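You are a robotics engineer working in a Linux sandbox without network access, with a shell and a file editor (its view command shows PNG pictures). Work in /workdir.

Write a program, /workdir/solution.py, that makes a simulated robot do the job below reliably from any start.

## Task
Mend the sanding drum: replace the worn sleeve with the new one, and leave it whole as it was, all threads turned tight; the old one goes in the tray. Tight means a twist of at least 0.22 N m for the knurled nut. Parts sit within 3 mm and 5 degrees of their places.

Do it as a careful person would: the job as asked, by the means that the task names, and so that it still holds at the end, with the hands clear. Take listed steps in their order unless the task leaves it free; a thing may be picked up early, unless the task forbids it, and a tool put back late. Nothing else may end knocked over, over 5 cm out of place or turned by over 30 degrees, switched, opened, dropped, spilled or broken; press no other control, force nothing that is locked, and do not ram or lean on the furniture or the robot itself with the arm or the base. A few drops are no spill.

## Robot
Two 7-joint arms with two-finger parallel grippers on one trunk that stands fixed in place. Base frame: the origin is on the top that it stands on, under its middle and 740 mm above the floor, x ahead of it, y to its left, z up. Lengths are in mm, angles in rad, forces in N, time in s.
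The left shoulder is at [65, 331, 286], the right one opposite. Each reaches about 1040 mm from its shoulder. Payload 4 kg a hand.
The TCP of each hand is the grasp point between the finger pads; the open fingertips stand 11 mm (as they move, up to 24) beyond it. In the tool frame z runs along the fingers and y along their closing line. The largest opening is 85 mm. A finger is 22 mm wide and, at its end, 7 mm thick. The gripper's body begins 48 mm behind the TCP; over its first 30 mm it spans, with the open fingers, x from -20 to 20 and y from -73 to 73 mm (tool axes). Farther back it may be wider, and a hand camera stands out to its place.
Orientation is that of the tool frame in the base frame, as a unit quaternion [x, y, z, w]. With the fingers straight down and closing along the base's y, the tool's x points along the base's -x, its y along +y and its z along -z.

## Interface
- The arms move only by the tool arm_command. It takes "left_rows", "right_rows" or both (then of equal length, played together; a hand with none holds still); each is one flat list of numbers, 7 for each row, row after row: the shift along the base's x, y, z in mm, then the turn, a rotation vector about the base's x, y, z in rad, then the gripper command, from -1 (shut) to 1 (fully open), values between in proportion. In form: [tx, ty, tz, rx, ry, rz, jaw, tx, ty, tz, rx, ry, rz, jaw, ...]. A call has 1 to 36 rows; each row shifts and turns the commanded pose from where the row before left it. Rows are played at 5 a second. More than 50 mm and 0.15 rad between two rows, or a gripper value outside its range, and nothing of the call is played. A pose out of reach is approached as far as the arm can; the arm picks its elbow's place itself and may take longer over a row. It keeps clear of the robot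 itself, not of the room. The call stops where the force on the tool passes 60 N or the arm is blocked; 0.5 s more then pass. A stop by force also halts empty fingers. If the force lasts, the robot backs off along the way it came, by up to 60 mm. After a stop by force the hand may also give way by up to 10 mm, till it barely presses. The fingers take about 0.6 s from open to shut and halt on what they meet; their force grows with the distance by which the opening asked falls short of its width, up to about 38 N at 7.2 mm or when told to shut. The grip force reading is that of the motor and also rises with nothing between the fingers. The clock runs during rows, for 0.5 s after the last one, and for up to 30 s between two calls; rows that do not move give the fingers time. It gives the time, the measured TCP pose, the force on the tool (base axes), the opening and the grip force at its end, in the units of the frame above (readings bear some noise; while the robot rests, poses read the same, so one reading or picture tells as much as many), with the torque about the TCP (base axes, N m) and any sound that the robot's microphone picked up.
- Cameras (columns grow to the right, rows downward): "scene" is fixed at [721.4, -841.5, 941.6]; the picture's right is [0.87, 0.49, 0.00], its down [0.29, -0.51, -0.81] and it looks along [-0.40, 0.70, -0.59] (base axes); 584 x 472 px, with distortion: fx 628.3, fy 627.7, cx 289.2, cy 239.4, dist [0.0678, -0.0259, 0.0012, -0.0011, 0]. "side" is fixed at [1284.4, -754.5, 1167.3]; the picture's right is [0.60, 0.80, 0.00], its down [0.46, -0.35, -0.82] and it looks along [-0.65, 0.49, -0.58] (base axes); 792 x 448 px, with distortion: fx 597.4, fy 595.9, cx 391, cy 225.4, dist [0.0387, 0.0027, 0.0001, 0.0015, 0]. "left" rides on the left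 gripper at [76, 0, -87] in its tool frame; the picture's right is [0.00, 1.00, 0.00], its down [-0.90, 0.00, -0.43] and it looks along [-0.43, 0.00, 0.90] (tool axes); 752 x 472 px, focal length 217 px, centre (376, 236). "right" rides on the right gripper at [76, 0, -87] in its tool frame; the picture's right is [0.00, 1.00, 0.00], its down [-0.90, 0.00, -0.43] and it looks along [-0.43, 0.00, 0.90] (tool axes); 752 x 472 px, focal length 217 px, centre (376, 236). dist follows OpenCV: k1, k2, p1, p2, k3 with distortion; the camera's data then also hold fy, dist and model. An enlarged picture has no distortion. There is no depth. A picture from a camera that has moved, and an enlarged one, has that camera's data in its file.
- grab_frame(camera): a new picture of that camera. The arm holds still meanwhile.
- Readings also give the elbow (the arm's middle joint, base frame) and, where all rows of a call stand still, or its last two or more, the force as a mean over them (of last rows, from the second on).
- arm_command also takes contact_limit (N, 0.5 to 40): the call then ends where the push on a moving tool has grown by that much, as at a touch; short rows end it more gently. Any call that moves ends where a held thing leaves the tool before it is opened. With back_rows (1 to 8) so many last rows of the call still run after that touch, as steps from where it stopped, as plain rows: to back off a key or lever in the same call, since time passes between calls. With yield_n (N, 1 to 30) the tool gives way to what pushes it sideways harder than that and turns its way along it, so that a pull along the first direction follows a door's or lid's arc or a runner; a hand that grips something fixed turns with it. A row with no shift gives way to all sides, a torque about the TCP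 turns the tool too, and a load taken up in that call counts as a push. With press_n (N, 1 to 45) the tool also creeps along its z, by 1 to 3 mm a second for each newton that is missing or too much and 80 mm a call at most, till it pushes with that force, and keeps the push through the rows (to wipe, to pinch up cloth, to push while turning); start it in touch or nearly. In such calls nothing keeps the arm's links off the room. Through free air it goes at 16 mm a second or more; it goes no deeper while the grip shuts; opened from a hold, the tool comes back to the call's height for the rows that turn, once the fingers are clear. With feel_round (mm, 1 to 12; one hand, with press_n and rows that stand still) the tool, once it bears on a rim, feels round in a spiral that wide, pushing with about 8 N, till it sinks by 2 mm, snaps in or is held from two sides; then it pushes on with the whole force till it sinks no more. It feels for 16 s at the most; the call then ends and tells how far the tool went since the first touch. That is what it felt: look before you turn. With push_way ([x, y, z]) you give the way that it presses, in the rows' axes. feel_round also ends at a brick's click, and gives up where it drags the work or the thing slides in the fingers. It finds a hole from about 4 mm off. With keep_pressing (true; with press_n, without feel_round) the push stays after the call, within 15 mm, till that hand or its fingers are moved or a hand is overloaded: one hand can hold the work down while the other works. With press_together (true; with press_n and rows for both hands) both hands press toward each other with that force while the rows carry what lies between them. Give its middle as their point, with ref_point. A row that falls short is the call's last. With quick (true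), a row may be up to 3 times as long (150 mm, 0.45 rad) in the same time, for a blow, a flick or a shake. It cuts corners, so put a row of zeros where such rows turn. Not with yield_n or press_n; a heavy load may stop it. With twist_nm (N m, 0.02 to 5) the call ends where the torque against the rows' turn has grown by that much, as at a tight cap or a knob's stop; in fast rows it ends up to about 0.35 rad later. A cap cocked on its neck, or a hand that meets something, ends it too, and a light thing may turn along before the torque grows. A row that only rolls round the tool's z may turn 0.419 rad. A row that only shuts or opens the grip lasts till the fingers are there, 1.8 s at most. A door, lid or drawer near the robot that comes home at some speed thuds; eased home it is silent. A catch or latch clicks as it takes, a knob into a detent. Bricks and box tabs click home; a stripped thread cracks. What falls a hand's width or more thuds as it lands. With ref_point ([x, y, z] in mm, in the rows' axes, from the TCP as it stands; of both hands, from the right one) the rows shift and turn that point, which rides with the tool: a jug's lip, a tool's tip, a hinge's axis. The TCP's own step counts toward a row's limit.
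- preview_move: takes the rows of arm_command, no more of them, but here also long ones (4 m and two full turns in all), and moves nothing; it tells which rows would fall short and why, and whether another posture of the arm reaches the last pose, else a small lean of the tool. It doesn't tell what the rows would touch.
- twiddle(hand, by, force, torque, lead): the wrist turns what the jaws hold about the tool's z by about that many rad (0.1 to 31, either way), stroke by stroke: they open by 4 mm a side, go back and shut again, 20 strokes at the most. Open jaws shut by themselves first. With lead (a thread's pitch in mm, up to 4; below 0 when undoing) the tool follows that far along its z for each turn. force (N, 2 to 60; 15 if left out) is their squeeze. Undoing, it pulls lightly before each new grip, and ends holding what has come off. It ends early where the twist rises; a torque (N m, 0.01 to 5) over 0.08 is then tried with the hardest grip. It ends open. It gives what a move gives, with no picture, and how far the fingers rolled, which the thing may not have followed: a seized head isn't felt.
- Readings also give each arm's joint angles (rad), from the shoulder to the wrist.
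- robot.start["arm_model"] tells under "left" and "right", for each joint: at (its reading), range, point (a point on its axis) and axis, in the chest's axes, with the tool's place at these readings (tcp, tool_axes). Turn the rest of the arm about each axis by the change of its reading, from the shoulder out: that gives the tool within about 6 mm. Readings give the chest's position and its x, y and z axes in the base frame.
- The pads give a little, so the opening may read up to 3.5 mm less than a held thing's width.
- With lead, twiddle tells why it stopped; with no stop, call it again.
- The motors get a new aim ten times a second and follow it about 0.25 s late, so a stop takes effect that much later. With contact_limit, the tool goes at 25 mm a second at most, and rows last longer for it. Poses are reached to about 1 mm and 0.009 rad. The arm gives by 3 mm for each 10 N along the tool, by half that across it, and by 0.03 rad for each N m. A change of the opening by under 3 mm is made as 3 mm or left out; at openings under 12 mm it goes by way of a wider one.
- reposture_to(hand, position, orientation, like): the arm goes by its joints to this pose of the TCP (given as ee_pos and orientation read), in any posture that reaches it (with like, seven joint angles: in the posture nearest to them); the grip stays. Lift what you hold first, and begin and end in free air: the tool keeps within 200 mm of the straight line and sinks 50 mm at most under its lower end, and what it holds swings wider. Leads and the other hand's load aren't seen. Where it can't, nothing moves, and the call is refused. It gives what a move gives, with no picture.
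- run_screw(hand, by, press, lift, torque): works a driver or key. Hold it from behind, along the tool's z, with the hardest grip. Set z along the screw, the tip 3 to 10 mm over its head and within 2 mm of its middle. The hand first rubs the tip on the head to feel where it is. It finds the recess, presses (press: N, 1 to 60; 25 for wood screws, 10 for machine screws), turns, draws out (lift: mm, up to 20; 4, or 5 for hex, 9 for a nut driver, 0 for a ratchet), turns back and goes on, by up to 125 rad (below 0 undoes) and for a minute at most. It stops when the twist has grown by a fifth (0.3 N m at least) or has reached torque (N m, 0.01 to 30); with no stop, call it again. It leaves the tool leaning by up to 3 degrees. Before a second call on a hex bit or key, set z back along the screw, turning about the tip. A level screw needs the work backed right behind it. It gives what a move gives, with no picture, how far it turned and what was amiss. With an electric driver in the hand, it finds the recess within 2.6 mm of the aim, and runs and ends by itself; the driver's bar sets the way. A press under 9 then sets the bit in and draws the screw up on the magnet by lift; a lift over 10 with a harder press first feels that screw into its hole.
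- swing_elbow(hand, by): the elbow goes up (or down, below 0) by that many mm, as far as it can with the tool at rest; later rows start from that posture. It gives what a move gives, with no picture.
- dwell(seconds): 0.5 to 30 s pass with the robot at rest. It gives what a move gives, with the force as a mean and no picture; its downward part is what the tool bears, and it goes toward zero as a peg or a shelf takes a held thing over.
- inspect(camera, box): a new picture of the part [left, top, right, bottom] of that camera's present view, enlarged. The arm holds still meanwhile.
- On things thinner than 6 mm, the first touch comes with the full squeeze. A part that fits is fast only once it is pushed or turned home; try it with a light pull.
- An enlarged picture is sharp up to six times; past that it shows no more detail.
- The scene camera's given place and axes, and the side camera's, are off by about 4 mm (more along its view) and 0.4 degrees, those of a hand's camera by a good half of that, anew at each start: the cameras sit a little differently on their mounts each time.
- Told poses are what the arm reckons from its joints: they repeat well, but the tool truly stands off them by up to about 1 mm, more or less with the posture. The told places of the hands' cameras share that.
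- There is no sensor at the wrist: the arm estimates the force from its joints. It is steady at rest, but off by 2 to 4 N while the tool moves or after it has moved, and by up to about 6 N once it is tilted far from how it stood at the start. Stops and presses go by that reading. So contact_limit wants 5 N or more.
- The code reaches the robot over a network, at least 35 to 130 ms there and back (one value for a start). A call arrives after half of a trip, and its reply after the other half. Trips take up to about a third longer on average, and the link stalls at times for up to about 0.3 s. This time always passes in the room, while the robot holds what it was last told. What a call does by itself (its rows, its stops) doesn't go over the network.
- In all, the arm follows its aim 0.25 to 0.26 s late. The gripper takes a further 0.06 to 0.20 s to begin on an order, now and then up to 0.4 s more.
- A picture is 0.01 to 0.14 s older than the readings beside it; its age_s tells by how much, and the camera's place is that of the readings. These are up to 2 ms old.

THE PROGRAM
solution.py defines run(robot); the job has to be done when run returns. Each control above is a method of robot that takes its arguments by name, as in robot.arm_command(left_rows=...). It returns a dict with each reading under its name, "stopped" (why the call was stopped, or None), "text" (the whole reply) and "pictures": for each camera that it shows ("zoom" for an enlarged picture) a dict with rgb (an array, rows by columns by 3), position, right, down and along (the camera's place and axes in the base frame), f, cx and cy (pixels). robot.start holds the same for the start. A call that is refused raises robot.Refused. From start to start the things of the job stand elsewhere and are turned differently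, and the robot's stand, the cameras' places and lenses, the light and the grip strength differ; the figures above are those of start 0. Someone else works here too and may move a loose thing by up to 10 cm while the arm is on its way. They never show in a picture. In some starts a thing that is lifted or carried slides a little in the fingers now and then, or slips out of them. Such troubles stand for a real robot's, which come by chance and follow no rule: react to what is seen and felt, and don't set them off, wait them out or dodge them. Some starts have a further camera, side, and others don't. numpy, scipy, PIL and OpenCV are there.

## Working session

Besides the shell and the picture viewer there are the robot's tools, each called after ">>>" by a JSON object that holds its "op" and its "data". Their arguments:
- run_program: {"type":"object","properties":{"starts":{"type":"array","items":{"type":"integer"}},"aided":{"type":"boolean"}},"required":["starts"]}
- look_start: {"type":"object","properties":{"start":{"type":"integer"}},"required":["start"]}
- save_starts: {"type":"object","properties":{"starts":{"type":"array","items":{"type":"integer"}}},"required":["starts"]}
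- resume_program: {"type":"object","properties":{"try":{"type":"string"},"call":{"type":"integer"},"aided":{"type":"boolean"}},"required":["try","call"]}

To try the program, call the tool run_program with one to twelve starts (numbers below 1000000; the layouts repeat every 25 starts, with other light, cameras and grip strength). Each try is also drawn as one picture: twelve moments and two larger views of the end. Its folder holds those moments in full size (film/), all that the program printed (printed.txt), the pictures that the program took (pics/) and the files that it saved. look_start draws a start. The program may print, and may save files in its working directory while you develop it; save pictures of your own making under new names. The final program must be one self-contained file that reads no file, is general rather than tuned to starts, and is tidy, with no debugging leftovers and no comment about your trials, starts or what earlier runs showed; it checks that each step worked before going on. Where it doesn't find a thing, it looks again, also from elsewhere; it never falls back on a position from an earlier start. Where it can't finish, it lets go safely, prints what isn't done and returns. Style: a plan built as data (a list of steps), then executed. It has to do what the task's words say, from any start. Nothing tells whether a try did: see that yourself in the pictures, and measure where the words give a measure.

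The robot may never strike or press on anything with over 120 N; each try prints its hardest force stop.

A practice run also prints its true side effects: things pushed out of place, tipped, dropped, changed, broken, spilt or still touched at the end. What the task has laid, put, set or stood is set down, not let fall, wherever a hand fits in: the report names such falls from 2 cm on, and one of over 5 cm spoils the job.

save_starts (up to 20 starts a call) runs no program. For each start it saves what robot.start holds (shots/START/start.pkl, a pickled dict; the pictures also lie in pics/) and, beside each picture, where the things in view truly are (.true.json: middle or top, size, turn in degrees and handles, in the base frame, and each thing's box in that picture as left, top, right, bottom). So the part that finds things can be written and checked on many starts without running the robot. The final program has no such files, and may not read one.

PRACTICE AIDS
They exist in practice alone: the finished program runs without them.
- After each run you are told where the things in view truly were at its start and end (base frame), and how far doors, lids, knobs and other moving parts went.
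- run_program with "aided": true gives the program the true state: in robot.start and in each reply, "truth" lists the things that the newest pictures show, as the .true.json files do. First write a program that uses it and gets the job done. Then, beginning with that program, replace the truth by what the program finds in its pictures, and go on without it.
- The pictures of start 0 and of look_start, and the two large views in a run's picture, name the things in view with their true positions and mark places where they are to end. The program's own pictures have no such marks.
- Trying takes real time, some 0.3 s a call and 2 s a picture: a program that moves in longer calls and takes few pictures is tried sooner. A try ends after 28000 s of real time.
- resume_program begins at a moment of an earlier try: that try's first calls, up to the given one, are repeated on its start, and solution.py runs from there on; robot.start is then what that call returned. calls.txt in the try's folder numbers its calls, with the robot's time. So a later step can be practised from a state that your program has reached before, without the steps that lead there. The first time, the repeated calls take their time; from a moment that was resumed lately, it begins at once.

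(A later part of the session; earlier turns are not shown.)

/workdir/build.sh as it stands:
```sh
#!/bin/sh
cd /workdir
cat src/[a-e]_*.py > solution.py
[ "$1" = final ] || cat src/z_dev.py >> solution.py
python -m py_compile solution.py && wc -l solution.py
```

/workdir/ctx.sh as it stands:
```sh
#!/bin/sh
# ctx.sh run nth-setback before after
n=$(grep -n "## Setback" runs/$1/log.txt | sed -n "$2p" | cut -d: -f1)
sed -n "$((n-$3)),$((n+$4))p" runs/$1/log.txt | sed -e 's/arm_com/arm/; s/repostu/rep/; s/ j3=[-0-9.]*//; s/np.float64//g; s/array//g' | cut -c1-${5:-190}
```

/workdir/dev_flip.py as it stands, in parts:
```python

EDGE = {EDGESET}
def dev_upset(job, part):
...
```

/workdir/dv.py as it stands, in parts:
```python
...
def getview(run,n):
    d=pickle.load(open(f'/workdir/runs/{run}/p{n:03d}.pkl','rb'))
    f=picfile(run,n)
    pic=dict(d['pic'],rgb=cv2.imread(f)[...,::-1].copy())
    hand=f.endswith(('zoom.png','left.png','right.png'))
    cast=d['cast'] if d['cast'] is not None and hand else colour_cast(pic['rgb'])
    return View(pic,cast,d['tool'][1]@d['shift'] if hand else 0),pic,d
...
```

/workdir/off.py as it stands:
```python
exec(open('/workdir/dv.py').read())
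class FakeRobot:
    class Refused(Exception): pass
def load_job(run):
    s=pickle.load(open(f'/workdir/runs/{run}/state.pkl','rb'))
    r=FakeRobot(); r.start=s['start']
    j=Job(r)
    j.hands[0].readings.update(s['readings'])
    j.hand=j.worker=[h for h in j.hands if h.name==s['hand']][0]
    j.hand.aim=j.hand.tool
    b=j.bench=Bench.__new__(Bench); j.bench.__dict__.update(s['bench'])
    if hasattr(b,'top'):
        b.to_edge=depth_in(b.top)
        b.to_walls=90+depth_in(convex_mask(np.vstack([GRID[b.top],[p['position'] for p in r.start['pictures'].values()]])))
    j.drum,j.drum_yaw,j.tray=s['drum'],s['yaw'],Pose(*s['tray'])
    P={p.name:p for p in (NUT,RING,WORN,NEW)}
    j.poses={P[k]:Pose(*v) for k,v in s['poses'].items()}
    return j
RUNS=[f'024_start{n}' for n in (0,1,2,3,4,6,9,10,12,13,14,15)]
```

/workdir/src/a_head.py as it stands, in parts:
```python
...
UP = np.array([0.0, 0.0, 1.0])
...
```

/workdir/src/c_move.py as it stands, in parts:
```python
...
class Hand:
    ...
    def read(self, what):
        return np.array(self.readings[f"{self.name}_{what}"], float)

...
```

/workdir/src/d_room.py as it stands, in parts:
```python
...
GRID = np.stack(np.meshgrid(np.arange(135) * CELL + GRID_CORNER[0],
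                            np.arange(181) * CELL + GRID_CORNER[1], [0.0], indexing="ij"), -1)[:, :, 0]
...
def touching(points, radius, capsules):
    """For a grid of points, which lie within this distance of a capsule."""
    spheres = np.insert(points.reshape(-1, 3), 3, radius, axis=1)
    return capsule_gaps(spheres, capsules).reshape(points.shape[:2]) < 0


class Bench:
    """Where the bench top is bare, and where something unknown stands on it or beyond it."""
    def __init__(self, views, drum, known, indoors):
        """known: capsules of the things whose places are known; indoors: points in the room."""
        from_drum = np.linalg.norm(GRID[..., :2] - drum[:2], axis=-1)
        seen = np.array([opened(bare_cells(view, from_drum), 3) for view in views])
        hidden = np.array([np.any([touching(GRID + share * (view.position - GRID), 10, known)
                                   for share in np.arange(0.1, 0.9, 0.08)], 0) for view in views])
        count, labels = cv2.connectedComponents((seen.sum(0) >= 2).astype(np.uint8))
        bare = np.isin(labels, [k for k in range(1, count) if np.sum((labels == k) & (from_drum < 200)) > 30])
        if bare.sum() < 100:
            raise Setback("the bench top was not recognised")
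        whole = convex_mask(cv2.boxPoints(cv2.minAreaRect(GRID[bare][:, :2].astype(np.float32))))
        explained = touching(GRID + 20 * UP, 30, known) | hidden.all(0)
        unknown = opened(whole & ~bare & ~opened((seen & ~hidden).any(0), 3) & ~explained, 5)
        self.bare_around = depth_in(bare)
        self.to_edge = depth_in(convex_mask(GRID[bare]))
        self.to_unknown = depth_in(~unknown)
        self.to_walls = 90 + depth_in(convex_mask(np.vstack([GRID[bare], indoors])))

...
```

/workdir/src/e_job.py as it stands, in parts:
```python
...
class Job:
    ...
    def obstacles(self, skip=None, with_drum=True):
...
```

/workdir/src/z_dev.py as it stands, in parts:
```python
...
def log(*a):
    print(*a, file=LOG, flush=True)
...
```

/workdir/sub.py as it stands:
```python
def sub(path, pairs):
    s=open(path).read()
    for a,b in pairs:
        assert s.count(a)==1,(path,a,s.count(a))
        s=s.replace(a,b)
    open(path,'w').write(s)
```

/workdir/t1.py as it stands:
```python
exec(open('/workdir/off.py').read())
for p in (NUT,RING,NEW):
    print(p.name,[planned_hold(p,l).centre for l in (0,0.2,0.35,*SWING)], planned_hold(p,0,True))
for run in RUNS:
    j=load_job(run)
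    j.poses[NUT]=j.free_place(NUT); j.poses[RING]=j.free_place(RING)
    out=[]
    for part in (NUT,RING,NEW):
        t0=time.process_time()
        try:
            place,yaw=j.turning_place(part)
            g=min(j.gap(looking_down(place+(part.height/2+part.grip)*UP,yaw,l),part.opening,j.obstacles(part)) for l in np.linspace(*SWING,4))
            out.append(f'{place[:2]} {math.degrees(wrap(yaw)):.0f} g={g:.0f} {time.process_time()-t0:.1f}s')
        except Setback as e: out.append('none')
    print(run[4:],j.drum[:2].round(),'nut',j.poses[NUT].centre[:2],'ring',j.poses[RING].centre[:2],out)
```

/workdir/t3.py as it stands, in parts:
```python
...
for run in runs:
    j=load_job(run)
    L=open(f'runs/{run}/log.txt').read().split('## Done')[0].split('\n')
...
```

View /workdir/m.png

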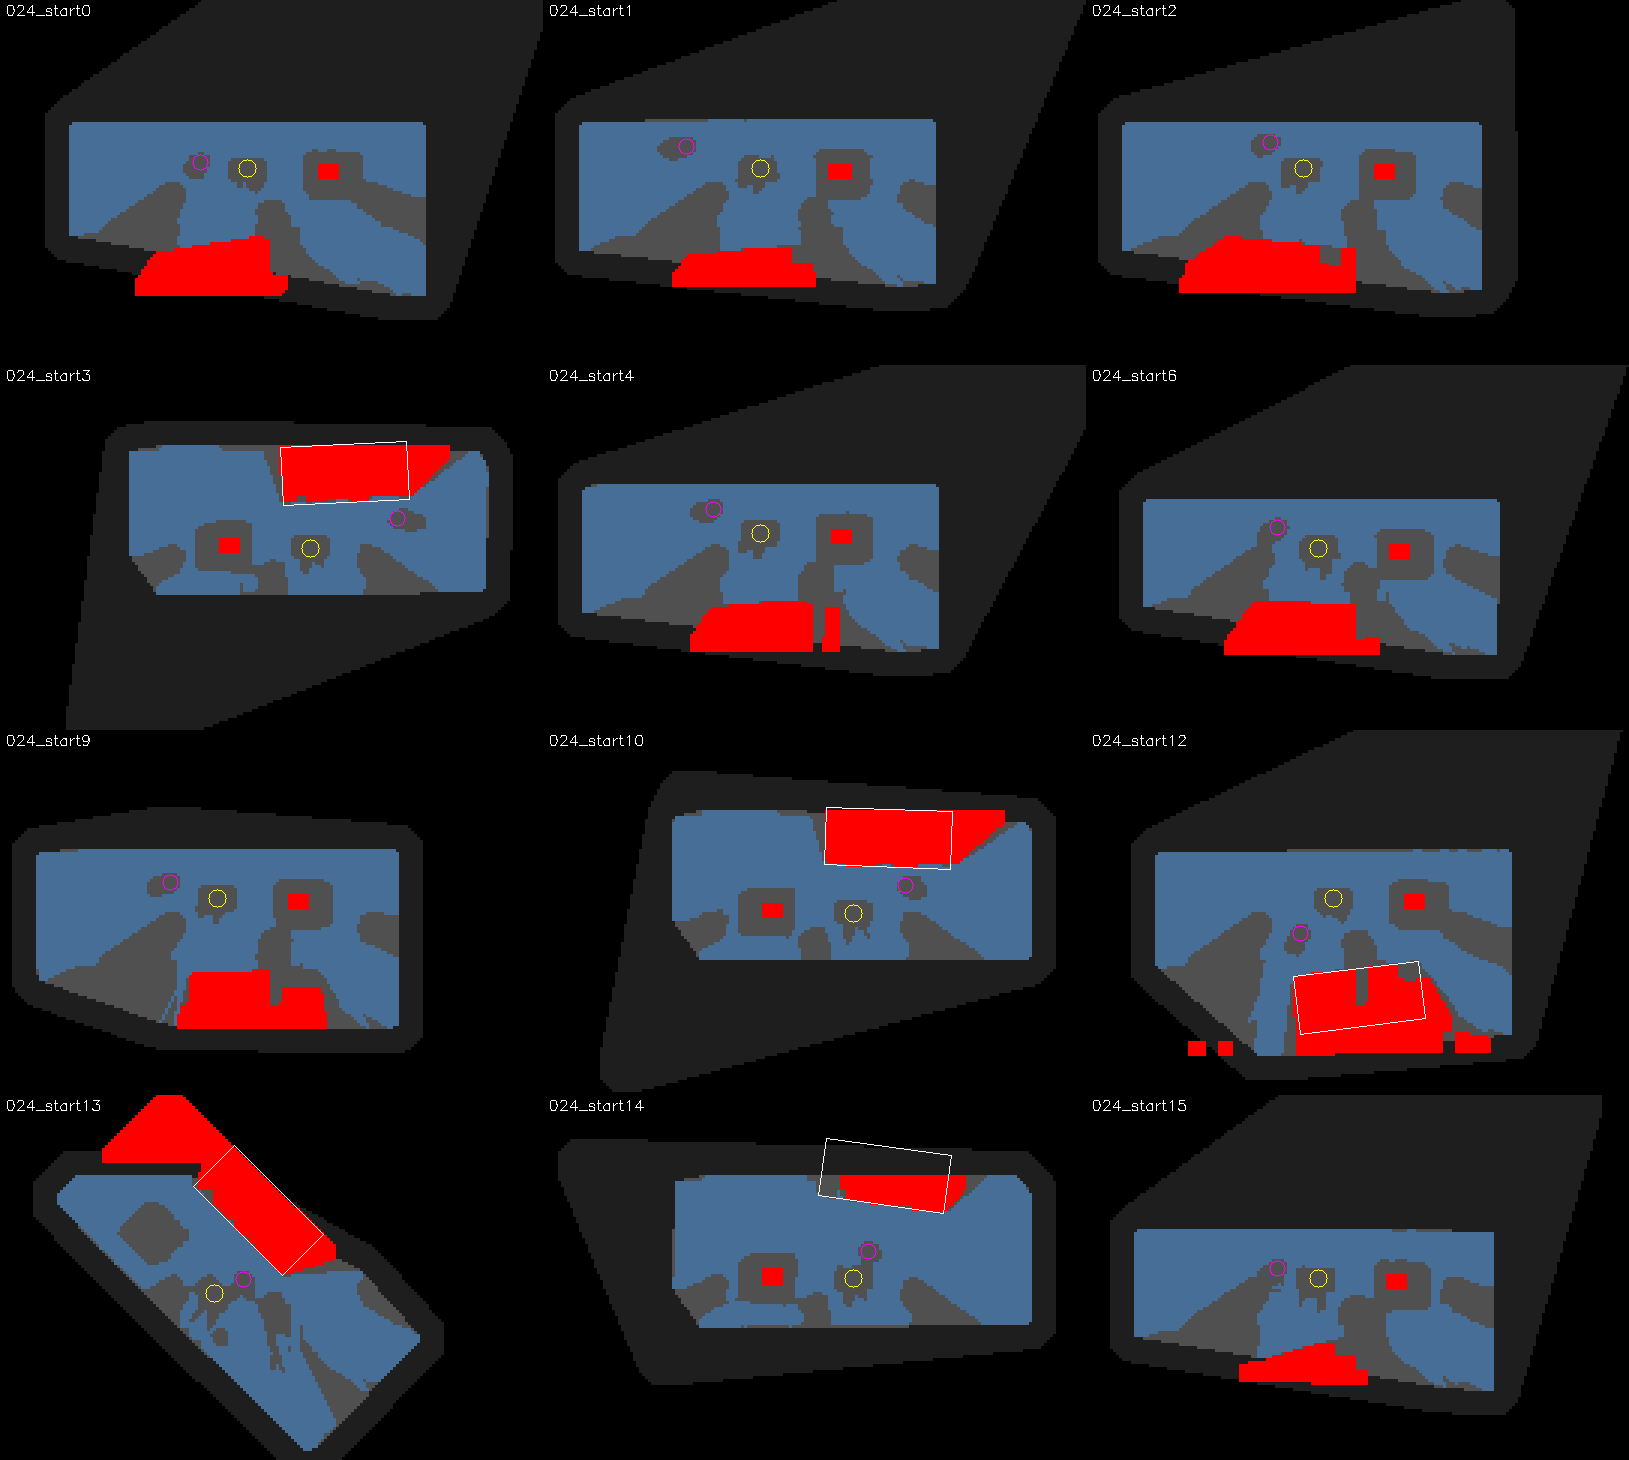

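```bash
cd /workdir && python - <<'E'
from sub import sub
sub('src/d_room.py',[('touching(GRID + 20 * UP, 30, known)','touching(GRID + 20 * UP, 45, known)'),('.any(0), 3) & ~explained, 5)','.any(0), 5) & ~explained, 5)')])
E
python t3.py $(ls -d runs/022_* runs/025_start{0,1,13} | xargs -n1 basename | while read r; do [ -f runs/$r/state.pkl ] && echo $r; done) 024_start3 024_start9 024_start12 024_start14 024_start15 024_start6
cat >> off.py <<'E'
def rebuild(j,run):
    L=open(f'runs/{run}/log.txt').read().split('## Done')[0].split('\n')
    ns=[int(l.split()[0]) for l in L if 'grab_frame left' in l or 'grab_frame right' in l]
    j.bench=Bench([getview(run,n)[0] for n in ns],j.drum,j.obstacles(),[p['position'] for p in j.robot.start['pictures'].values()])
E
sed -i 's/    j=load_job(run)$/    j=load_job(run); rebuild(j,run)/; /^for p in (NUT/,+1d' t1.py; python t1.py
```

```text
start0 [149.  81.] nut [ 40. 160.] ring [180. -40.] ['[240. -20.] -180 g=13 0.9s', '[240. -20.] -180 g=11 0.3s', '[240. 180.] -180 g=25 0.2s']
start1 [150. 181.] nut [ 20. 140.] ring [180.  60.] ['[240.  80.] -165 g=18 0.7s', '[240.  80.] -180 g=14 0.5s', '[260. 100.] -165 g=27 0.5s']
start2 [150. 180.] nut [ 20. 140.] ring [180.  60.] ['[240.  80.] -165 g=18 0.7s', '[240.  80.] -180 g=14 0.4s', '[240. 100.] -165 g=12 0.3s']
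start3 [ 101. -129.] nut [180. -20.] ring [ 180. -220.] ['[240.  20.] -150 g=12 0.6s', '[280.  80.] 60 g=14 0.5s', '[240.  40.] -150 g=24 0.2s']
start4 [150. 179.] nut [ 20. 140.] ring [180.  60.] ['[240.  80.] -165 g=18 0.6s', '[240.  80.] -180 g=13 0.4s', '[260.  80.] -165 g=37 0.3s']
start6 [101. 130.] nut [160.  20.] ring [-20. 180.] ['[220.  60.] -165 g=6 0.7s', 'none', '[200. -40.] -45 g=7 0.3s']
start9 [150. 179.] nut [ 20. 140.] ring [180.  60.] ['[120.  80.] 165 g=-7 0.9s', '[200.  60.] -15 g=-1 0.8s', '[260. -20.] -60 g=11 0.7s']
start10 [ 100. -129.] nut [180. -20.] ring [ 180. -220.] ['[260.  40.] -150 g=23 0.3s', '[240.  20.] -165 g=9 0.4s', '[240.  40.] 30 g=27 0.2s']
start12 [151.  79.] nut [180. 220.] ring [180. -40.] ['[240. 180.] -180 g=22 0.3s', '[240. 180.] -180 g=14 0.4s', '[240. 180.] -180 g=26 0.2s']
start13 [ 50. 190.] nut [180. 220.] ring [200. 140.] ['[-160.   60.] -150 g=-9 1.1s', '[-340.  -60.] 15 g=-1 0.9s', '[-300. -100.] 15 g=0 0.8s']
start14 [  99. -130.] nut [200. -40.] ring [ 220. -280.] ['[260.  20.] -150 g=22 0.8s', '[260.  40.] -150 g=18 0.9s', '[280. -80.] -120 g=32 0.2s']
start15 [100. 129.] nut [160.  20.] ring [-40. 180.] ['[220.  60.] -165 g=6 0.8s', '[200. 200.] -180 g=-9 0.6s', '[200. 240.] 15 g=8 0.3s']
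```

View /workdir/m.png

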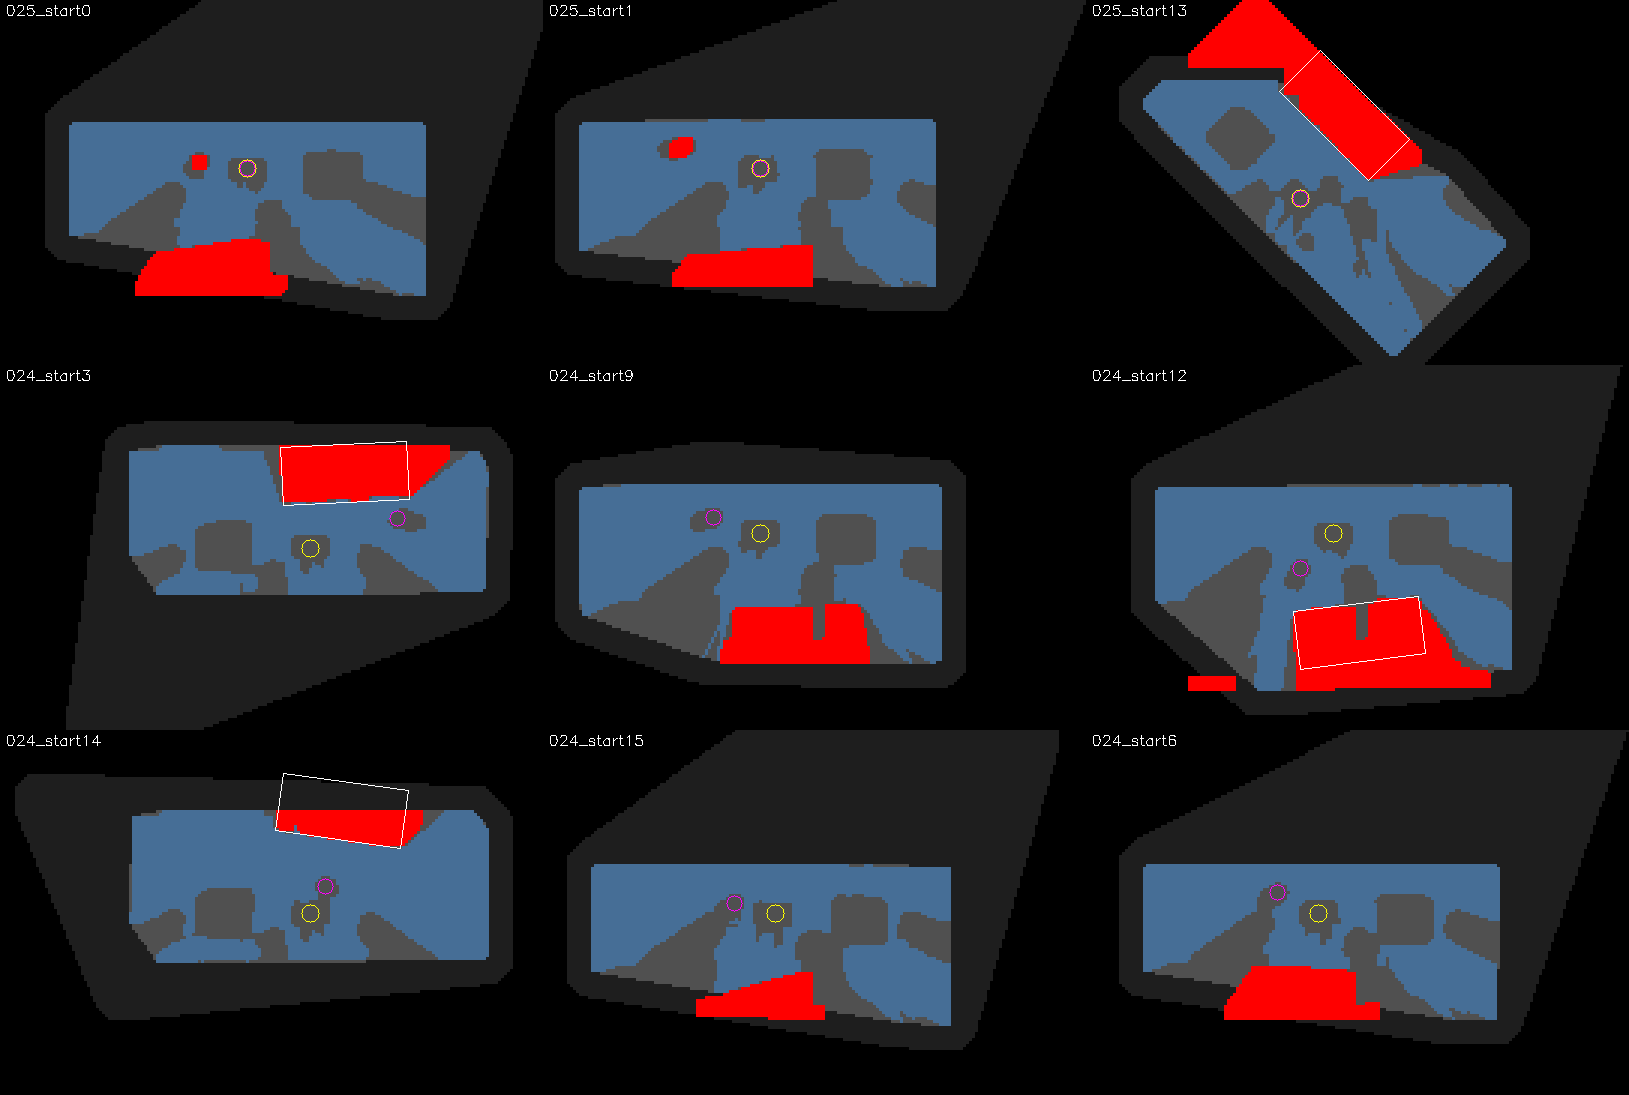

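```bash
cd /workdir && ./build.sh && sed 's/{EDGESET}/{376, 387, 454}/' dev_flip.py >> solution.py && python -m py_compile solution.py
```

```text
1549 solution.py
```

>>> {"op": "run_program", "data": {"starts": [3,13,12,2,6,9,15,14], "aided": true}}

```text
start 3: the program ran to its end; ended at 619 s after 372 calls; force stops 0; side effects: none; picture: runs/026_start3/film.png
truly, at the start (base frame, mm): new sleeve middle [194.0, -428.0, 37.0], turned -174.0 degrees; guide ring middle [100.0, -130.0, 139.0], turned -90.0 degrees; knurled nut middle [100.0, -130.0, 153.0], turned -90.0 degrees; worn sleeve middle [100.0, -130.0, 95.0], turned -90.0 degrees; tray top [110.0, 140.0, 4.0], turned -90.0 degrees; leaflet middle [350.0, -245.0, 133.0], turned -87.0 degrees
truly, at the end (base frame, mm): new sleeve middle [101.0, -130.0, 95.0], turned -62.0 degrees; guide ring middle [100.0, -130.0, 139.0], turned -39.0 degrees; knurled nut middle [100.0, -130.0, 164.0], turned -179.0 degrees; worn sleeve middle [112.0, 142.0, 41.0], turned -120.0 degrees; tray top [110.0, 140.0, 4.0], turned -90.0 degrees; leaflet middle [350.0, -245.0, 133.0], turned -87.0 degrees; tray middle [110.0, 140.0, 20.0], turned -90.0 degrees
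Done: find the drum, the new sleeve and the tray.
Done: measure the drum.
Done: undo the nut.
Done: set the nut aside.
Done: set the ring aside.
Done: put the worn sleeve in the tray.
Done: see that the core has stayed on the shaft.
Done: upset new.
Setback while trying to fit the new sleeve: the new sleeve had fallen over, and has been stood up again.
Done: fit the new sleeve.
Done: upset ring.
Done: put the ring back.
Setback while trying to upset nut: the left arm stopped: stopped in row 4 (left hand): the held thing left the tool; the commanded pose is now the measured one.
Done: upset nut.
Setback while trying to put the nut back: the nut had fallen over, and has been stood up again.
Done: put the nut back.
drum [ 100.81 -129.25    0.  ] yaw 0.0 cam [-2.27  0.47 -2.16] calls 372 clock 619.2 real 759

start 13: the program ran to its end; ended at 529 s after 285 calls; force stops 1, the hardest at 60 N; side effects: none; picture: runs/026_start13/film.png
truly, at the start (base frame, mm): new sleeve middle [93.0, 91.0, 37.0], turned 18.0 degrees; guide ring middle [49.0, 191.0, 139.0], turned -135.0 degrees; knurled nut middle [49.0, 191.0, 153.0], turned -135.0 degrees; worn sleeve middle [49.0, 191.0, 95.0], turned -135.0 degrees; tray top [247.0, 375.0, 4.0], turned -135.0 degrees; leaflet middle [328.0, 43.0, 133.0], turned -135.0 degrees; tray middle [247.0, 375.0, 20.0], turned -135.0 degrees
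truly, at the end (base frame, mm): rubber core middle [50.0, 191.0, 96.0], turned -142.0 degrees; new sleeve middle [50.0, 191.0, 95.0], turned -69.0 degrees; guide ring middle [180.0, 141.0, 6.0], turned 140.0 degrees; knurled nut middle [179.0, 219.0, 9.0], turned -129.0 degrees; worn sleeve middle [250.0, 378.0, 41.0], turned -75.0 degrees; tray top [247.0, 375.0, 4.0], turned -135.0 degrees; leaflet middle [328.0, 43.0, 133.0], turned -135.0 degrees; tray middle [247.0, 375.0, 20.0], turned -135.0 degrees
Done: find the drum, the new sleeve and the tray.
Done: measure the drum.
Done: undo the nut.
Done: set the nut aside.
Done: set the ring aside.
Done: put the worn sleeve in the tray.
Done: see that the core has stayed on the shaft.
Done: upset new.
Setback while trying to fit the new sleeve: the right arm fell short of its aim.
Setback while trying to fit the new sleeve: the right arm stopped: stopped in row 7 (right hand): the force on the tool passed its limit at 60 N (the readings are from after the stop); the commanded pose is now the measured one.
Setback while trying to fit the new sleeve: the new sleeve had fallen over, and has been stood up again.
Done: fit the new sleeve.
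Setback while trying to upset ring: no free way was found.
Setback while trying to upset ring: no free way was found.
Setback while trying to upset ring: no free way was found.
Setback while trying to upset ring: no free way was found.
Not done: upset ring; put the ring back; upset nut; put the nut back.
drum [ 50.25 190.51   0.  ] yaw -2.85 cam [-1.49 -0.24  3.92] calls 285 clock 528.7 real 682

start 12: the program ran to its end; ended at 641 s after 369 calls; force stops 0; side effects: none; picture: runs/026_start12/film.png
truly, at the start (base frame, mm): new sleeve middle [36.0, 191.0, 37.0], turned -145.0 degrees; guide ring middle [150.0, 80.0, 139.0], turned 90.0 degrees; knurled nut middle [150.0, 80.0, 153.0], turned 90.0 degrees; worn sleeve middle [150.0, 80.0, 95.0], turned 90.0 degrees; tray top [140.0, -190.0, 4.0], turned 90.0 degrees
truly, at the end (base frame, mm): new sleeve middle [150.0, 79.0, 95.0], turned -107.0 degrees; guide ring middle [150.0, 80.0, 139.0], turned -84.0 degrees; knurled nut middle [150.0, 80.0, 164.0], turned -104.0 degrees; worn sleeve middle [137.0, -189.0, 41.0], turned 120.0 degrees; tray top [140.0, -190.0, 4.0], turned 90.0 degrees; tray middle [140.0, -190.0, 20.0], turned 90.0 degrees; leaflet middle [-181.0, -6.0, 133.0], turned 97.0 degrees
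Done: find the drum, the new sleeve and the tray.
Done: measure the drum.
Done: undo the nut.
Done: set the nut aside.
Done: set the ring aside.
Done: put the worn sleeve in the tray.
Done: see that the core has stayed on the shaft.
Done: upset new.
Setback while trying to fit the new sleeve: the nut has moved.
Setback while trying to fit the new sleeve: the new sleeve had fallen over, and has been stood up again.
Done: fit the new sleeve.
Done: upset ring.
Setback while trying to put the ring back: the ring had fallen over, and has been stood up again.
Done: put the ring back.
Done: upset nut.
Setback while trying to put the nut back: the nut had fallen over, and has been stood up again.
Done: put the nut back.
drum [150.2   79.05   0.  ] yaw 0.0 cam [ 3.33  1.34 -2.  ] calls 369 clock 641.2 real 811

start 2: the program ran to its end; ended at 719 s after 431 calls; force stops 0; side effects: drum nut on the floor; picture: runs/026_start2/film.png
truly, at the start (base frame, mm): new sleeve middle [236.0, 287.0, 37.0], turned -65.0 degrees; guide ring middle [150.0, 180.0, 139.0], turned 90.0 degrees; knurled nut middle [150.0, 180.0, 153.0], turned 90.0 degrees; worn sleeve middle [150.0, 180.0, 95.0], turned 90.0 degrees; tray top [140.0, -90.0, 4.0], turned 90.0 degrees
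truly, at the end (base frame, mm): new sleeve middle [149.0, 180.0, 95.0], turned 171.0 degrees; guide ring middle [150.0, 180.0, 139.0], turned 112.0 degrees; knurled nut middle [527.0, 613.0, -722.0], turned -27.0 degrees; worn sleeve middle [138.0, -86.0, 41.0], turned 120.0 degrees; tray top [140.0, -90.0, 4.0], turned 90.0 degrees
Done: find the drum, the new sleeve and the tray.
Done: measure the drum.
Done: undo the nut.
Done: set the nut aside.
Done: set the ring aside.
Done: put the worn sleeve in the tray.
Done: see that the core has stayed on the shaft.
Done: upset new.
Setback while trying to fit the new sleeve: the ring has moved.
Setback while trying to fit the new sleeve: the new sleeve had fallen over, and has been stood up again.
Done: fit the new sleeve.
Done: upset ring.
Setback while trying to put the ring back: the ring had fallen over, and has been stood up again.
Done: put the ring back.
Done: upset nut.
Setback while trying to put the nut back: the nut had fallen over, and has been stood up again.
Setback while trying to put the nut back: the right arm stopped: stopped (right hand): the held thing left the tool; the commanded pose is now the measured one.
Setback while trying to put the nut back: the nut was not found.
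Setback while trying to put the nut back: the nut was not found.
Not done: put the nut back.
drum [149.72 179.89   0.  ] yaw 0.0 cam [0.37 1.51 1.05] calls 431 clock 719.0 real 862

start 6: the program ran to its end; ended at 376 s after 192 calls; force stops 0; side effects: none; picture: runs/026_start6/film.png
truly, at the start (base frame, mm): new sleeve middle [167.0, 271.0, 37.0], turned -147.0 degrees; guide ring middle [100.0, 130.0, 139.0], turned 90.0 degrees; knurled nut middle [100.0, 130.0, 153.0], turned 90.0 degrees; worn sleeve middle [100.0, 130.0, 95.0], turned 90.0 degrees; tray top [90.0, -140.0, 4.0], turned 90.0 degrees
truly, at the end (base frame, mm): rubber core middle [100.0, 130.0, 96.0], turned 88.0 degrees; new sleeve middle [119.0, 1.0, 25.0], turned -105.0 degrees; guide ring middle [-21.0, 181.0, 6.0], turned 105.0 degrees; knurled nut middle [191.0, -12.0, 9.0], turned -16.0 degrees; worn sleeve middle [90.0, -144.0, 41.0], turned 135.0 degrees; tray top [90.0, -140.0, 4.0], turned 90.0 degrees; tray middle [90.0, -140.0, 20.0], turned 90.0 degrees; leaflet middle [-184.0, 145.0, 133.0], turned 88.0 degrees
Done: find the drum, the new sleeve and the tray.
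Done: measure the drum.
Done: undo the nut.
Setback while trying to set the nut aside: the right arm stopped: stopped (right hand): the held thing left the tool; the commanded pose is now the measured one.
Done: set the nut aside.
Done: set the ring aside.
Done: put the worn sleeve in the tray.
Done: see that the core has stayed on the shaft.
Setback while trying to upset new: the new sleeve didn't come to rest where it should.
Setback while trying to upset new: the new sleeve is not in the fingers.
Setback while trying to upset new: no free way was found.
Setback while trying to upset new: no free way was found.
Not done: upset new; fit the new sleeve; upset ring; put the ring back; upset nut; put the nut back.
drum [100.93 129.94   0.  ] yaw 0.0 cam [ 0.32 -3.79 -1.71] calls 192 clock 376.0 real 494

start 9: the program ran to its end; ended at 395 s after 237 calls; force stops 1, the hardest at 60 N; side effects: none; picture: runs/026_start9/film.png
truly, at the start (base frame, mm): new sleeve middle [202.0, 336.0, 37.0], turned -33.0 degrees; guide ring middle [150.0, 180.0, 139.0], turned 90.0 degrees; knurled nut middle [150.0, 180.0, 153.0], turned 90.0 degrees; worn sleeve middle [150.0, 180.0, 95.0], turned 90.0 degrees; tray top [140.0, -90.0, 4.0], turned 90.0 degrees; tray middle [140.0, -90.0, 20.0], turned 90.0 degrees
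truly, at the end (base frame, mm): rubber core middle [150.0, 180.0, 96.0], turned 90.0 degrees; new sleeve middle [260.0, -20.0, 25.0], turned -150.0 degrees; guide ring middle [180.0, 59.0, 6.0], turned 30.0 degrees; knurled nut middle [20.0, 140.0, 9.0], turned 22.0 degrees; worn sleeve middle [134.0, -92.0, 41.0], turned 64.0 degrees; tray top [133.0, -90.0, 4.0], turned 94.0 degrees; tray middle [133.0, -90.0, 20.0], turned 94.0 degrees; leaflet middle [-188.0, 59.0, 133.0], turned 91.0 degrees
Done: find the drum, the new sleeve and the tray.
Done: measure the drum.
Done: undo the nut.
Done: set the nut aside.
Done: set the ring aside.
Done: put the worn sleeve in the tray.
Done: see that the core has stayed on the shaft.
Done: upset new.
Setback while trying to fit the new sleeve: the right arm stopped: stopped in row 6 (right hand): the arm was blocked (hand on something outside); the commanded pose is now the measured one.
Setback while trying to fit the new sleeve: the right arm stopped: stopped in row 6 (right hand): the arm was blocked (hand on something outside); the commanded pose is now the measured one.
Setback while trying to fit the new sleeve: the right arm stopped: stopped in row 6 (right hand): the force on the tool passed its limit at 60 N (the readings are from after the stop); the commanded pose is now the measured one.
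Setback while trying to fit the new sleeve: the right arm stopped: stopped in row 6 (right hand): the arm was blocked (hand on something outside); the commanded pose is now the measured one.
Not done: fit the new sleeve; upset ring; put the ring back; upset nut; put the nut back.
drum [149.63 179.04   0.  ] yaw 0.0 cam [-1.89 -0.01  4.42] calls 237 clock 395.3 real 507

start 15: the program ran to its end; ended at 539 s after 340 calls; force stops 0; side effects: none; picture: runs/026_start15/film.png
truly, at the start (base frame, mm): new sleeve middle [133.0, 260.0, 37.0], turned 96.0 degrees; guide ring middle [100.0, 130.0, 139.0], turned 90.0 degrees; knurled nut middle [100.0, 130.0, 153.0], turned 90.0 degrees; worn sleeve middle [100.0, 130.0, 95.0], turned 90.0 degrees; tray top [90.0, -140.0, 4.0], turned 90.0 degrees
truly, at the end (base frame, mm): new sleeve middle [100.0, 130.0, 95.0], turned 57.0 degrees; guide ring middle [100.0, 130.0, 139.0], turned 21.0 degrees; knurled nut middle [100.0, 130.0, 164.0], turned -131.0 degrees; worn sleeve middle [88.0, -133.0, 41.0], turned 120.0 degrees; tray top [90.0, -140.0, 4.0], turned 90.0 degrees; tray middle [90.0, -140.0, 20.0], turned 90.0 degrees; leaflet middle [-227.0, 168.0, 133.0], turned 105.0 degrees
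Done: find the drum, the new sleeve and the tray.
Done: measure the drum.
Done: undo the nut.
Done: set the nut aside.
Done: set the ring aside.
Done: put the worn sleeve in the tray.
Done: see that the core has stayed on the shaft.
Done: upset new.
Setback while trying to fit the new sleeve: the new sleeve had fallen over, and has been stood up again.
Done: fit the new sleeve.
Done: upset ring.
Done: put the ring back.
Done: upset nut.
Setback while trying to put the nut back: the nut had fallen over, and has been stood up again.
Done: put the nut back.
drum [ 99.97 129.64   0.  ] yaw 0.0 cam [-0.97  3.13  1.92] calls 340 clock 538.8 real 705

start 14: the program ran to its end; ended at 603 s after 378 calls; force stops 0; side effects: none; picture: runs/026_start14/film.png
truly, at the start (base frame, mm): new sleeve middle [194.0, -181.0, 37.0], turned -123.0 degrees; guide ring middle [100.0, -130.0, 139.0], turned -90.0 degrees; knurled nut middle [100.0, -130.0, 153.0], turned -90.0 degrees; worn sleeve middle [100.0, -130.0, 95.0], turned -90.0 degrees; tray top [110.0, 140.0, 4.0], turned -90.0 degrees; leaflet middle [443.0, -236.0, 133.0], turned -98.0 degrees
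truly, at the end (base frame, mm): new sleeve middle [100.0, -131.0, 95.0], turned 4.0 degrees; guide ring middle [100.0, -130.0, 139.0], turned 54.0 degrees; knurled nut middle [100.0, -130.0, 164.0], turned 104.0 degrees; worn sleeve middle [106.0, 140.0, 41.0], turned -120.0 degrees; tray top [110.0, 140.0, 4.0], turned -90.0 degrees; tray middle [110.0, 140.0, 20.0], turned -90.0 degrees; leaflet middle [446.0, -237.0, 133.0], turned -99.0 degrees
Done: find the drum, the new sleeve and the tray.
Done: measure the drum.
Done: undo the nut.
Done: set the nut aside.
Done: set the ring aside.
Done: put the worn sleeve in the tray.
Done: see that the core has stayed on the shaft.
Setback while trying to upset new: the new sleeve is not where it was expected.
Done: upset new.
Setback while trying to fit the new sleeve: the new sleeve had fallen over, and has been stood up again.
Done: fit the new sleeve.
Done: upset ring.
Setback while trying to put the ring back: the ring had fallen over, and has been stood up again.
Done: put the ring back.
Done: upset nut.
Setback while trying to put the nut back: the nut had fallen over, and has been stood up again.
Done: put the nut back.
drum [  99.11 -130.18    0.  ] yaw 0.0 cam [ 2.22  1.38 -0.95] calls 378 clock 603.2 real 739
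```

```bash
cd /workdir && f() { ./ctx.sh "$@" | grep -v "None None" | sed 's/F=\[[^]]*\] Tz=[-0-9.]*//; s/  */ /g'; }; f 026_start9 1 14 3 200; echo ----; f 026_start6 2 14 14 170; echo ---; f 026_start13 2 12 2 190; echo; f 026_start13 4 6 0 150; echo; f 026_start2 5 12 8 150
```

```text
 fit new sleeve: [255.75 -19.19 24.16] d=[-1.56 0.87 -1.57] tilt=[ 29.09 -49.36] share=0.64
 153 t=275.6 arm r p=[256.7 -19.5 81.7] yaw=-60 tilt=11.8 w=50.5 g=7.4 
 < lift (([-2.22, 0. , 10.84]), ([56.19, -0. ]), 'bias', ([-1.83, 0. , 1.22, -0. , -0. , 0. ])) cpu 0.0
 > stand_up
 > turning_place new sleeve
 < turning_place (([260., -20., 0.]), (5.235987755982989)) cpu 0.8
 154 t=277.2 rep r p=[260.2 -19.8 82.6] yaw=-60 tilt=11.2 w=50.5 g=6.8 
 155 grab_frame right [('new sleeve', [260.0, -20.0, 71.0], 91)]
 156 t=278.2 arm r p=[260.1 -19.9 82.5] yaw=-60 tilt=11.1 w=50.5 g=7.1 
 157 t=281.7 arm r p=[259.9 -19.7 35.8] yaw=-60 tilt=11.1 w=49.9 g=6.0 {'contact_limit': 7.0} ["stopped in row 13 (right hand): the force on the tool changed by as much as w
 > turn_quarter new sleeve
 158 t=282.7 arm r p=[260. -19.7 35.8] yaw=-60 tilt=11.1 w=74.7 g=0.0 
 159 t=283.5 arm r p=[259.8 -19.8 44.6] yaw=-60 tilt=11.1 w=74.7 g=0.1 
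 160 t=285.6 arm r p=[245.6 0.4 49. ] yaw=-61 tilt=51.3 w=74.7 g=0.2 ['the right wrist leant on something, up to 62 N', 'hardest press of base, trunk or arm so far: 61 N
## Setback while trying to fit the new sleeve: the right arm stopped: stopped in row 6 (right hand): the arm was blocked (hand on something outside); the commanded pose is now the measured one.
 > recover
 161 t=287.0 arm r p=[245.6 0.3 49. ] yaw=-61 tilt=51.3 w=85.2 g=0.0 ['hardest press of base, trunk or arm so far: 61 N']
 162 t=289.8 arm r p=[245.4 0.8 205. ] yaw=-61 tilt=51.3 w=85.2 g=0.0 ['hardest press of base, trunk or arm so far: 61 N']
----
 123 t=247.0 rep r p=[199.4 59.7 181.9] yaw=180 tilt=20.1 w=50.5 g=4.3 
 124 t=248.3 arm r p=[198.7 59.4 111.9] yaw=180 tilt=20.1 w=50.5 g=4.5 
 125 grab_frame right [('new sleeve', [201.0, 60.0, 82.0], 0)]
 126 t=249.3 arm r p=[199. 59.5 112.5] yaw=180 tilt=20.0 w=50.5 g=4.3 
 127 t=252.8 arm r p=[198.8 59.8 65.9] yaw=180 tilt=20.0 w=50.5 g=4.5 {'contact_limit': 7.0} ["stopped in row 13 (right hand): the force on t
 > turn_quarter new sleeve
 128 t=253.9 arm r p=[198.8 60. 66. ] yaw=180 tilt=20.0 w=74.0 g=0.0 
 129 t=254.7 arm r p=[199.1 59.7 74.2] yaw=180 tilt=20.0 w=74.0 g=0.0 
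 130 t=257.4 arm r p=[210.2 60.2 76.1] yaw=-180 tilt=52.0 w=74.0 g=0.1 
 131 t=258.7 arm r p=[210.3 60.5 67.2] yaw=-180 tilt=52.0 w=74.0 g=0.0 {'contact_limit': 7.0} 
 132 t=260.4 arm r p=[210.4 60.5 67.4] yaw=-180 tilt=52.0 w=50.5 g=3.8 
 133 t=261.7 arm r p=[209.8 59.8 97.3] yaw=-180 tilt=52.0 w=50.5 g=4.7 
 134 t=264.8 arm r p=[174.7 59.5 70.2] yaw=179 tilt=34.1 w=50.5 g=4.2 
 135 t=266.9 arm r p=[174.7 60.8 68.6] yaw=179 tilt=33.5 w=50.5 g=4.6 {'contact_limit': 7.0} ["stopped in row 3 (right hand): the force on t
## Setback while trying to upset new: the new sleeve didn't come to rest where it should.
 > recover
 136 t=269.7 arm r p=[174.7 60.7 204.1] yaw=179 tilt=33.6 w=50.5 g=3.4 
 > turning_place new sleeve
 < turning_place (([200., 60., 0.]), (3.141592653589793)) cpu 0.4
 137 t=272.4 rep r p=[198.9 59.8 205.1] yaw=180 tilt=20.2 w=50.5 g=3.6 
 138 grab_frame right [('new sleeve', [225.0, 60.0, 187.0], 72)]
 139 t=274.2 arm r p=[199.2 59.6 111.1] yaw=180 tilt=20.2 w=50.5 g=4.5 
 140 t=277.4 arm r p=[199.3 59.9 62.5] yaw=180 tilt=20.3 w=50.5 g=3.8 {'contact_limit': 7.0} 
 > turn_quarter new sleeve
 141 t=278.5 arm r p=[199.5 59.8 62.6] yaw=180 tilt=20.1 w=74.0 g=0.0 
 142 t=279.4 arm r p=[199. 59.2 70. ] yaw=180 tilt=20.1 w=74.0 g=0.1 
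 143 t=282.0 arm r p=[210.3 60.2 75. ] yaw=-180 tilt=52.0 w=74.0 g=0.2 
 144 t=283.3 arm r p=[210.3 60. 66.4] yaw=-180 tilt=52.0 w=74.0 g=0.1 {'contact_limit': 7.0} 
 145 t=284.6 arm r p=[210.3 60. 66.3] yaw=-180 tilt=52.0 w=49.1 g=0.1 
---
 < lift (([-0.33, -0. , 11.19]), ([57.3, 0. ]), 'bias', ([ 0.05, 0. , 0.51, -0. , 0. , 0.04])) cpu 0.1
 > stand_up
 > turning_place new sleeve
 < turning_place (([240., 200., 0.]), (0.2617993877991494)) cpu 0.8
 188 t=363.6 rep r p=[240.2 199.6 81.8] yaw=15 tilt=0.2 w=50.4 g=8.0 
 189 grab_frame right [('new sleeve', [239.0, 200.0, 71.0], 91)]
 190 t=364.4 arm r p=[240.1 199.6 82. ] yaw=15 tilt=0.3 w=50.4 g=7.7 
 191 t=368.0 arm r p=[240.2 200.8 36.8] yaw=15 tilt=0.1 w=50.4 g=8.3 {'contact_limit': 7.0} ["stopped in row 13 (right hand): the force on the tool changed by as
 > turn_quarter new sleeve
 192 t=369.1 arm r p=[240.8 199.9 36.5] yaw=15 tilt=0.1 w=74.9 g=0.1 
 193 t=369.9 arm r p=[240.2 200.3 44.4] yaw=15 tilt=0.2 w=74.9 g=0.0 
 194 t=374.0 arm r p=[213.1 192.4 38.8] yaw=15 tilt=47.7 w=74.9 g=0.0 ['stopped in row 7 (right hand): the force on the tool passed its limit at 60 N (the readi
## Setback while trying to fit the new sleeve: the right arm stopped: stopped in row 7 (right hand): the force on the tool passed its limit at 60 N (the readings are from after the stop); th
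 > recover
 195 t=375.0 arm r p=[213. 192.5 38.9] yaw=15 tilt=47.8 w=85.1 g=0.0 

 260 inspect right 
 fit ring: [200.68 138.57 6.37] d=[0.4 0.17 0.4 ] tilt=[ 0.62 -0.54] share=0.92
 261 t=477.5 arm r p=[200.5 138.9 68.6] yaw=138 tilt=0.1 w=56.9 g=34.2 
 < lift (([ 0.06, 0. , 17.34]), ([-0.15, -0. ]), 'bias', ([-0.18, 0. , -0.4 , -0.01, -0. , 0. ])) cpu 0.0
 > turning_place ring
 < turning_place (([-340., -60., 0.]), (0.2617993877991494)) cpu 0.9
## Setback while trying to upset ring: no free way was found.

 374 t=627.0 arm r p=[219.6 59.8 71. ] yaw=-150 tilt=0.1 w=50.2 g=0.1 
 375 t=629.4 arm r p=[220.1 59. 26.2] yaw=-150 tilt=0.2 w=50.2 g=0.0 {'contact_limit': 9} 
 376 t=630.5 arm r p=[220. 59. 26.] yaw=-150 tilt=0.1 w=36.1 g=35.0 
 > lift nut
 377 inspect right 
 fit nut: [220.23 59.65 7.5 ] d=[ 0.33 0.72 -0.93] tilt=[-1.95 -1.01] share=0.94
 fit nut's bore: [220.07 59.6 7.85] d=[-0.15 -0.04 0.35] tilt=[-1.04 -0.2 ] share=1.00
 378 t=632.0 arm r p=[219.7 59.3 71.2] yaw=-150 tilt=0.1 w=36.1 g=34.8 
 < lift (([ 0.17, 0. , 17.57]), ([-0.11, -0. ]), 'bias', ([-0.5 , 0. , 0.58, 0.02, 0. , 0. ])) cpu 0.1
 379 t=633.7 arm r p=[219.8 58.5 205.4] yaw=-150 tilt=0.1 w=36.1 g=34.8 
 380 t=638.1 rep r p=[196.4 99.3 205.2] yaw=140 tilt=0.3 w=35.3 g=34.8 
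 381 t=640.1 rep r p=[191.5 108.6 205.4] yaw=125 tilt=0.1 w=0.0 g=25.0 ['heard: thud', 'stopped (right hand): the held thin
## Setback while trying to put the nut back: the right arm stopped: stopped (right hand): the held thing left the tool; the commanded pose is now the 
 > recover
 382 t=641.1 arm r p=[191.6 108.5 205.4] yaw=125 tilt=0.1 w=14.1 g=0.0 ['heard: thud']
 > whereabouts nut
 383 t=642.6 rep r p=[192.3 108.6 300.2] yaw=125 tilt=0.0 w=14.1 g=0.1 
 384 grab_frame right [('knurled nut', [380.0, 688.0, -722.0], 90)]
 385 t=646.6 rep r p=[191.6 108.4 300.1] yaw=-172 tilt=0.2 w=14.1 g=0.0 
 386 grab_frame right [('knurled nut', [527.0, 613.0, -722.0], 90)]
```

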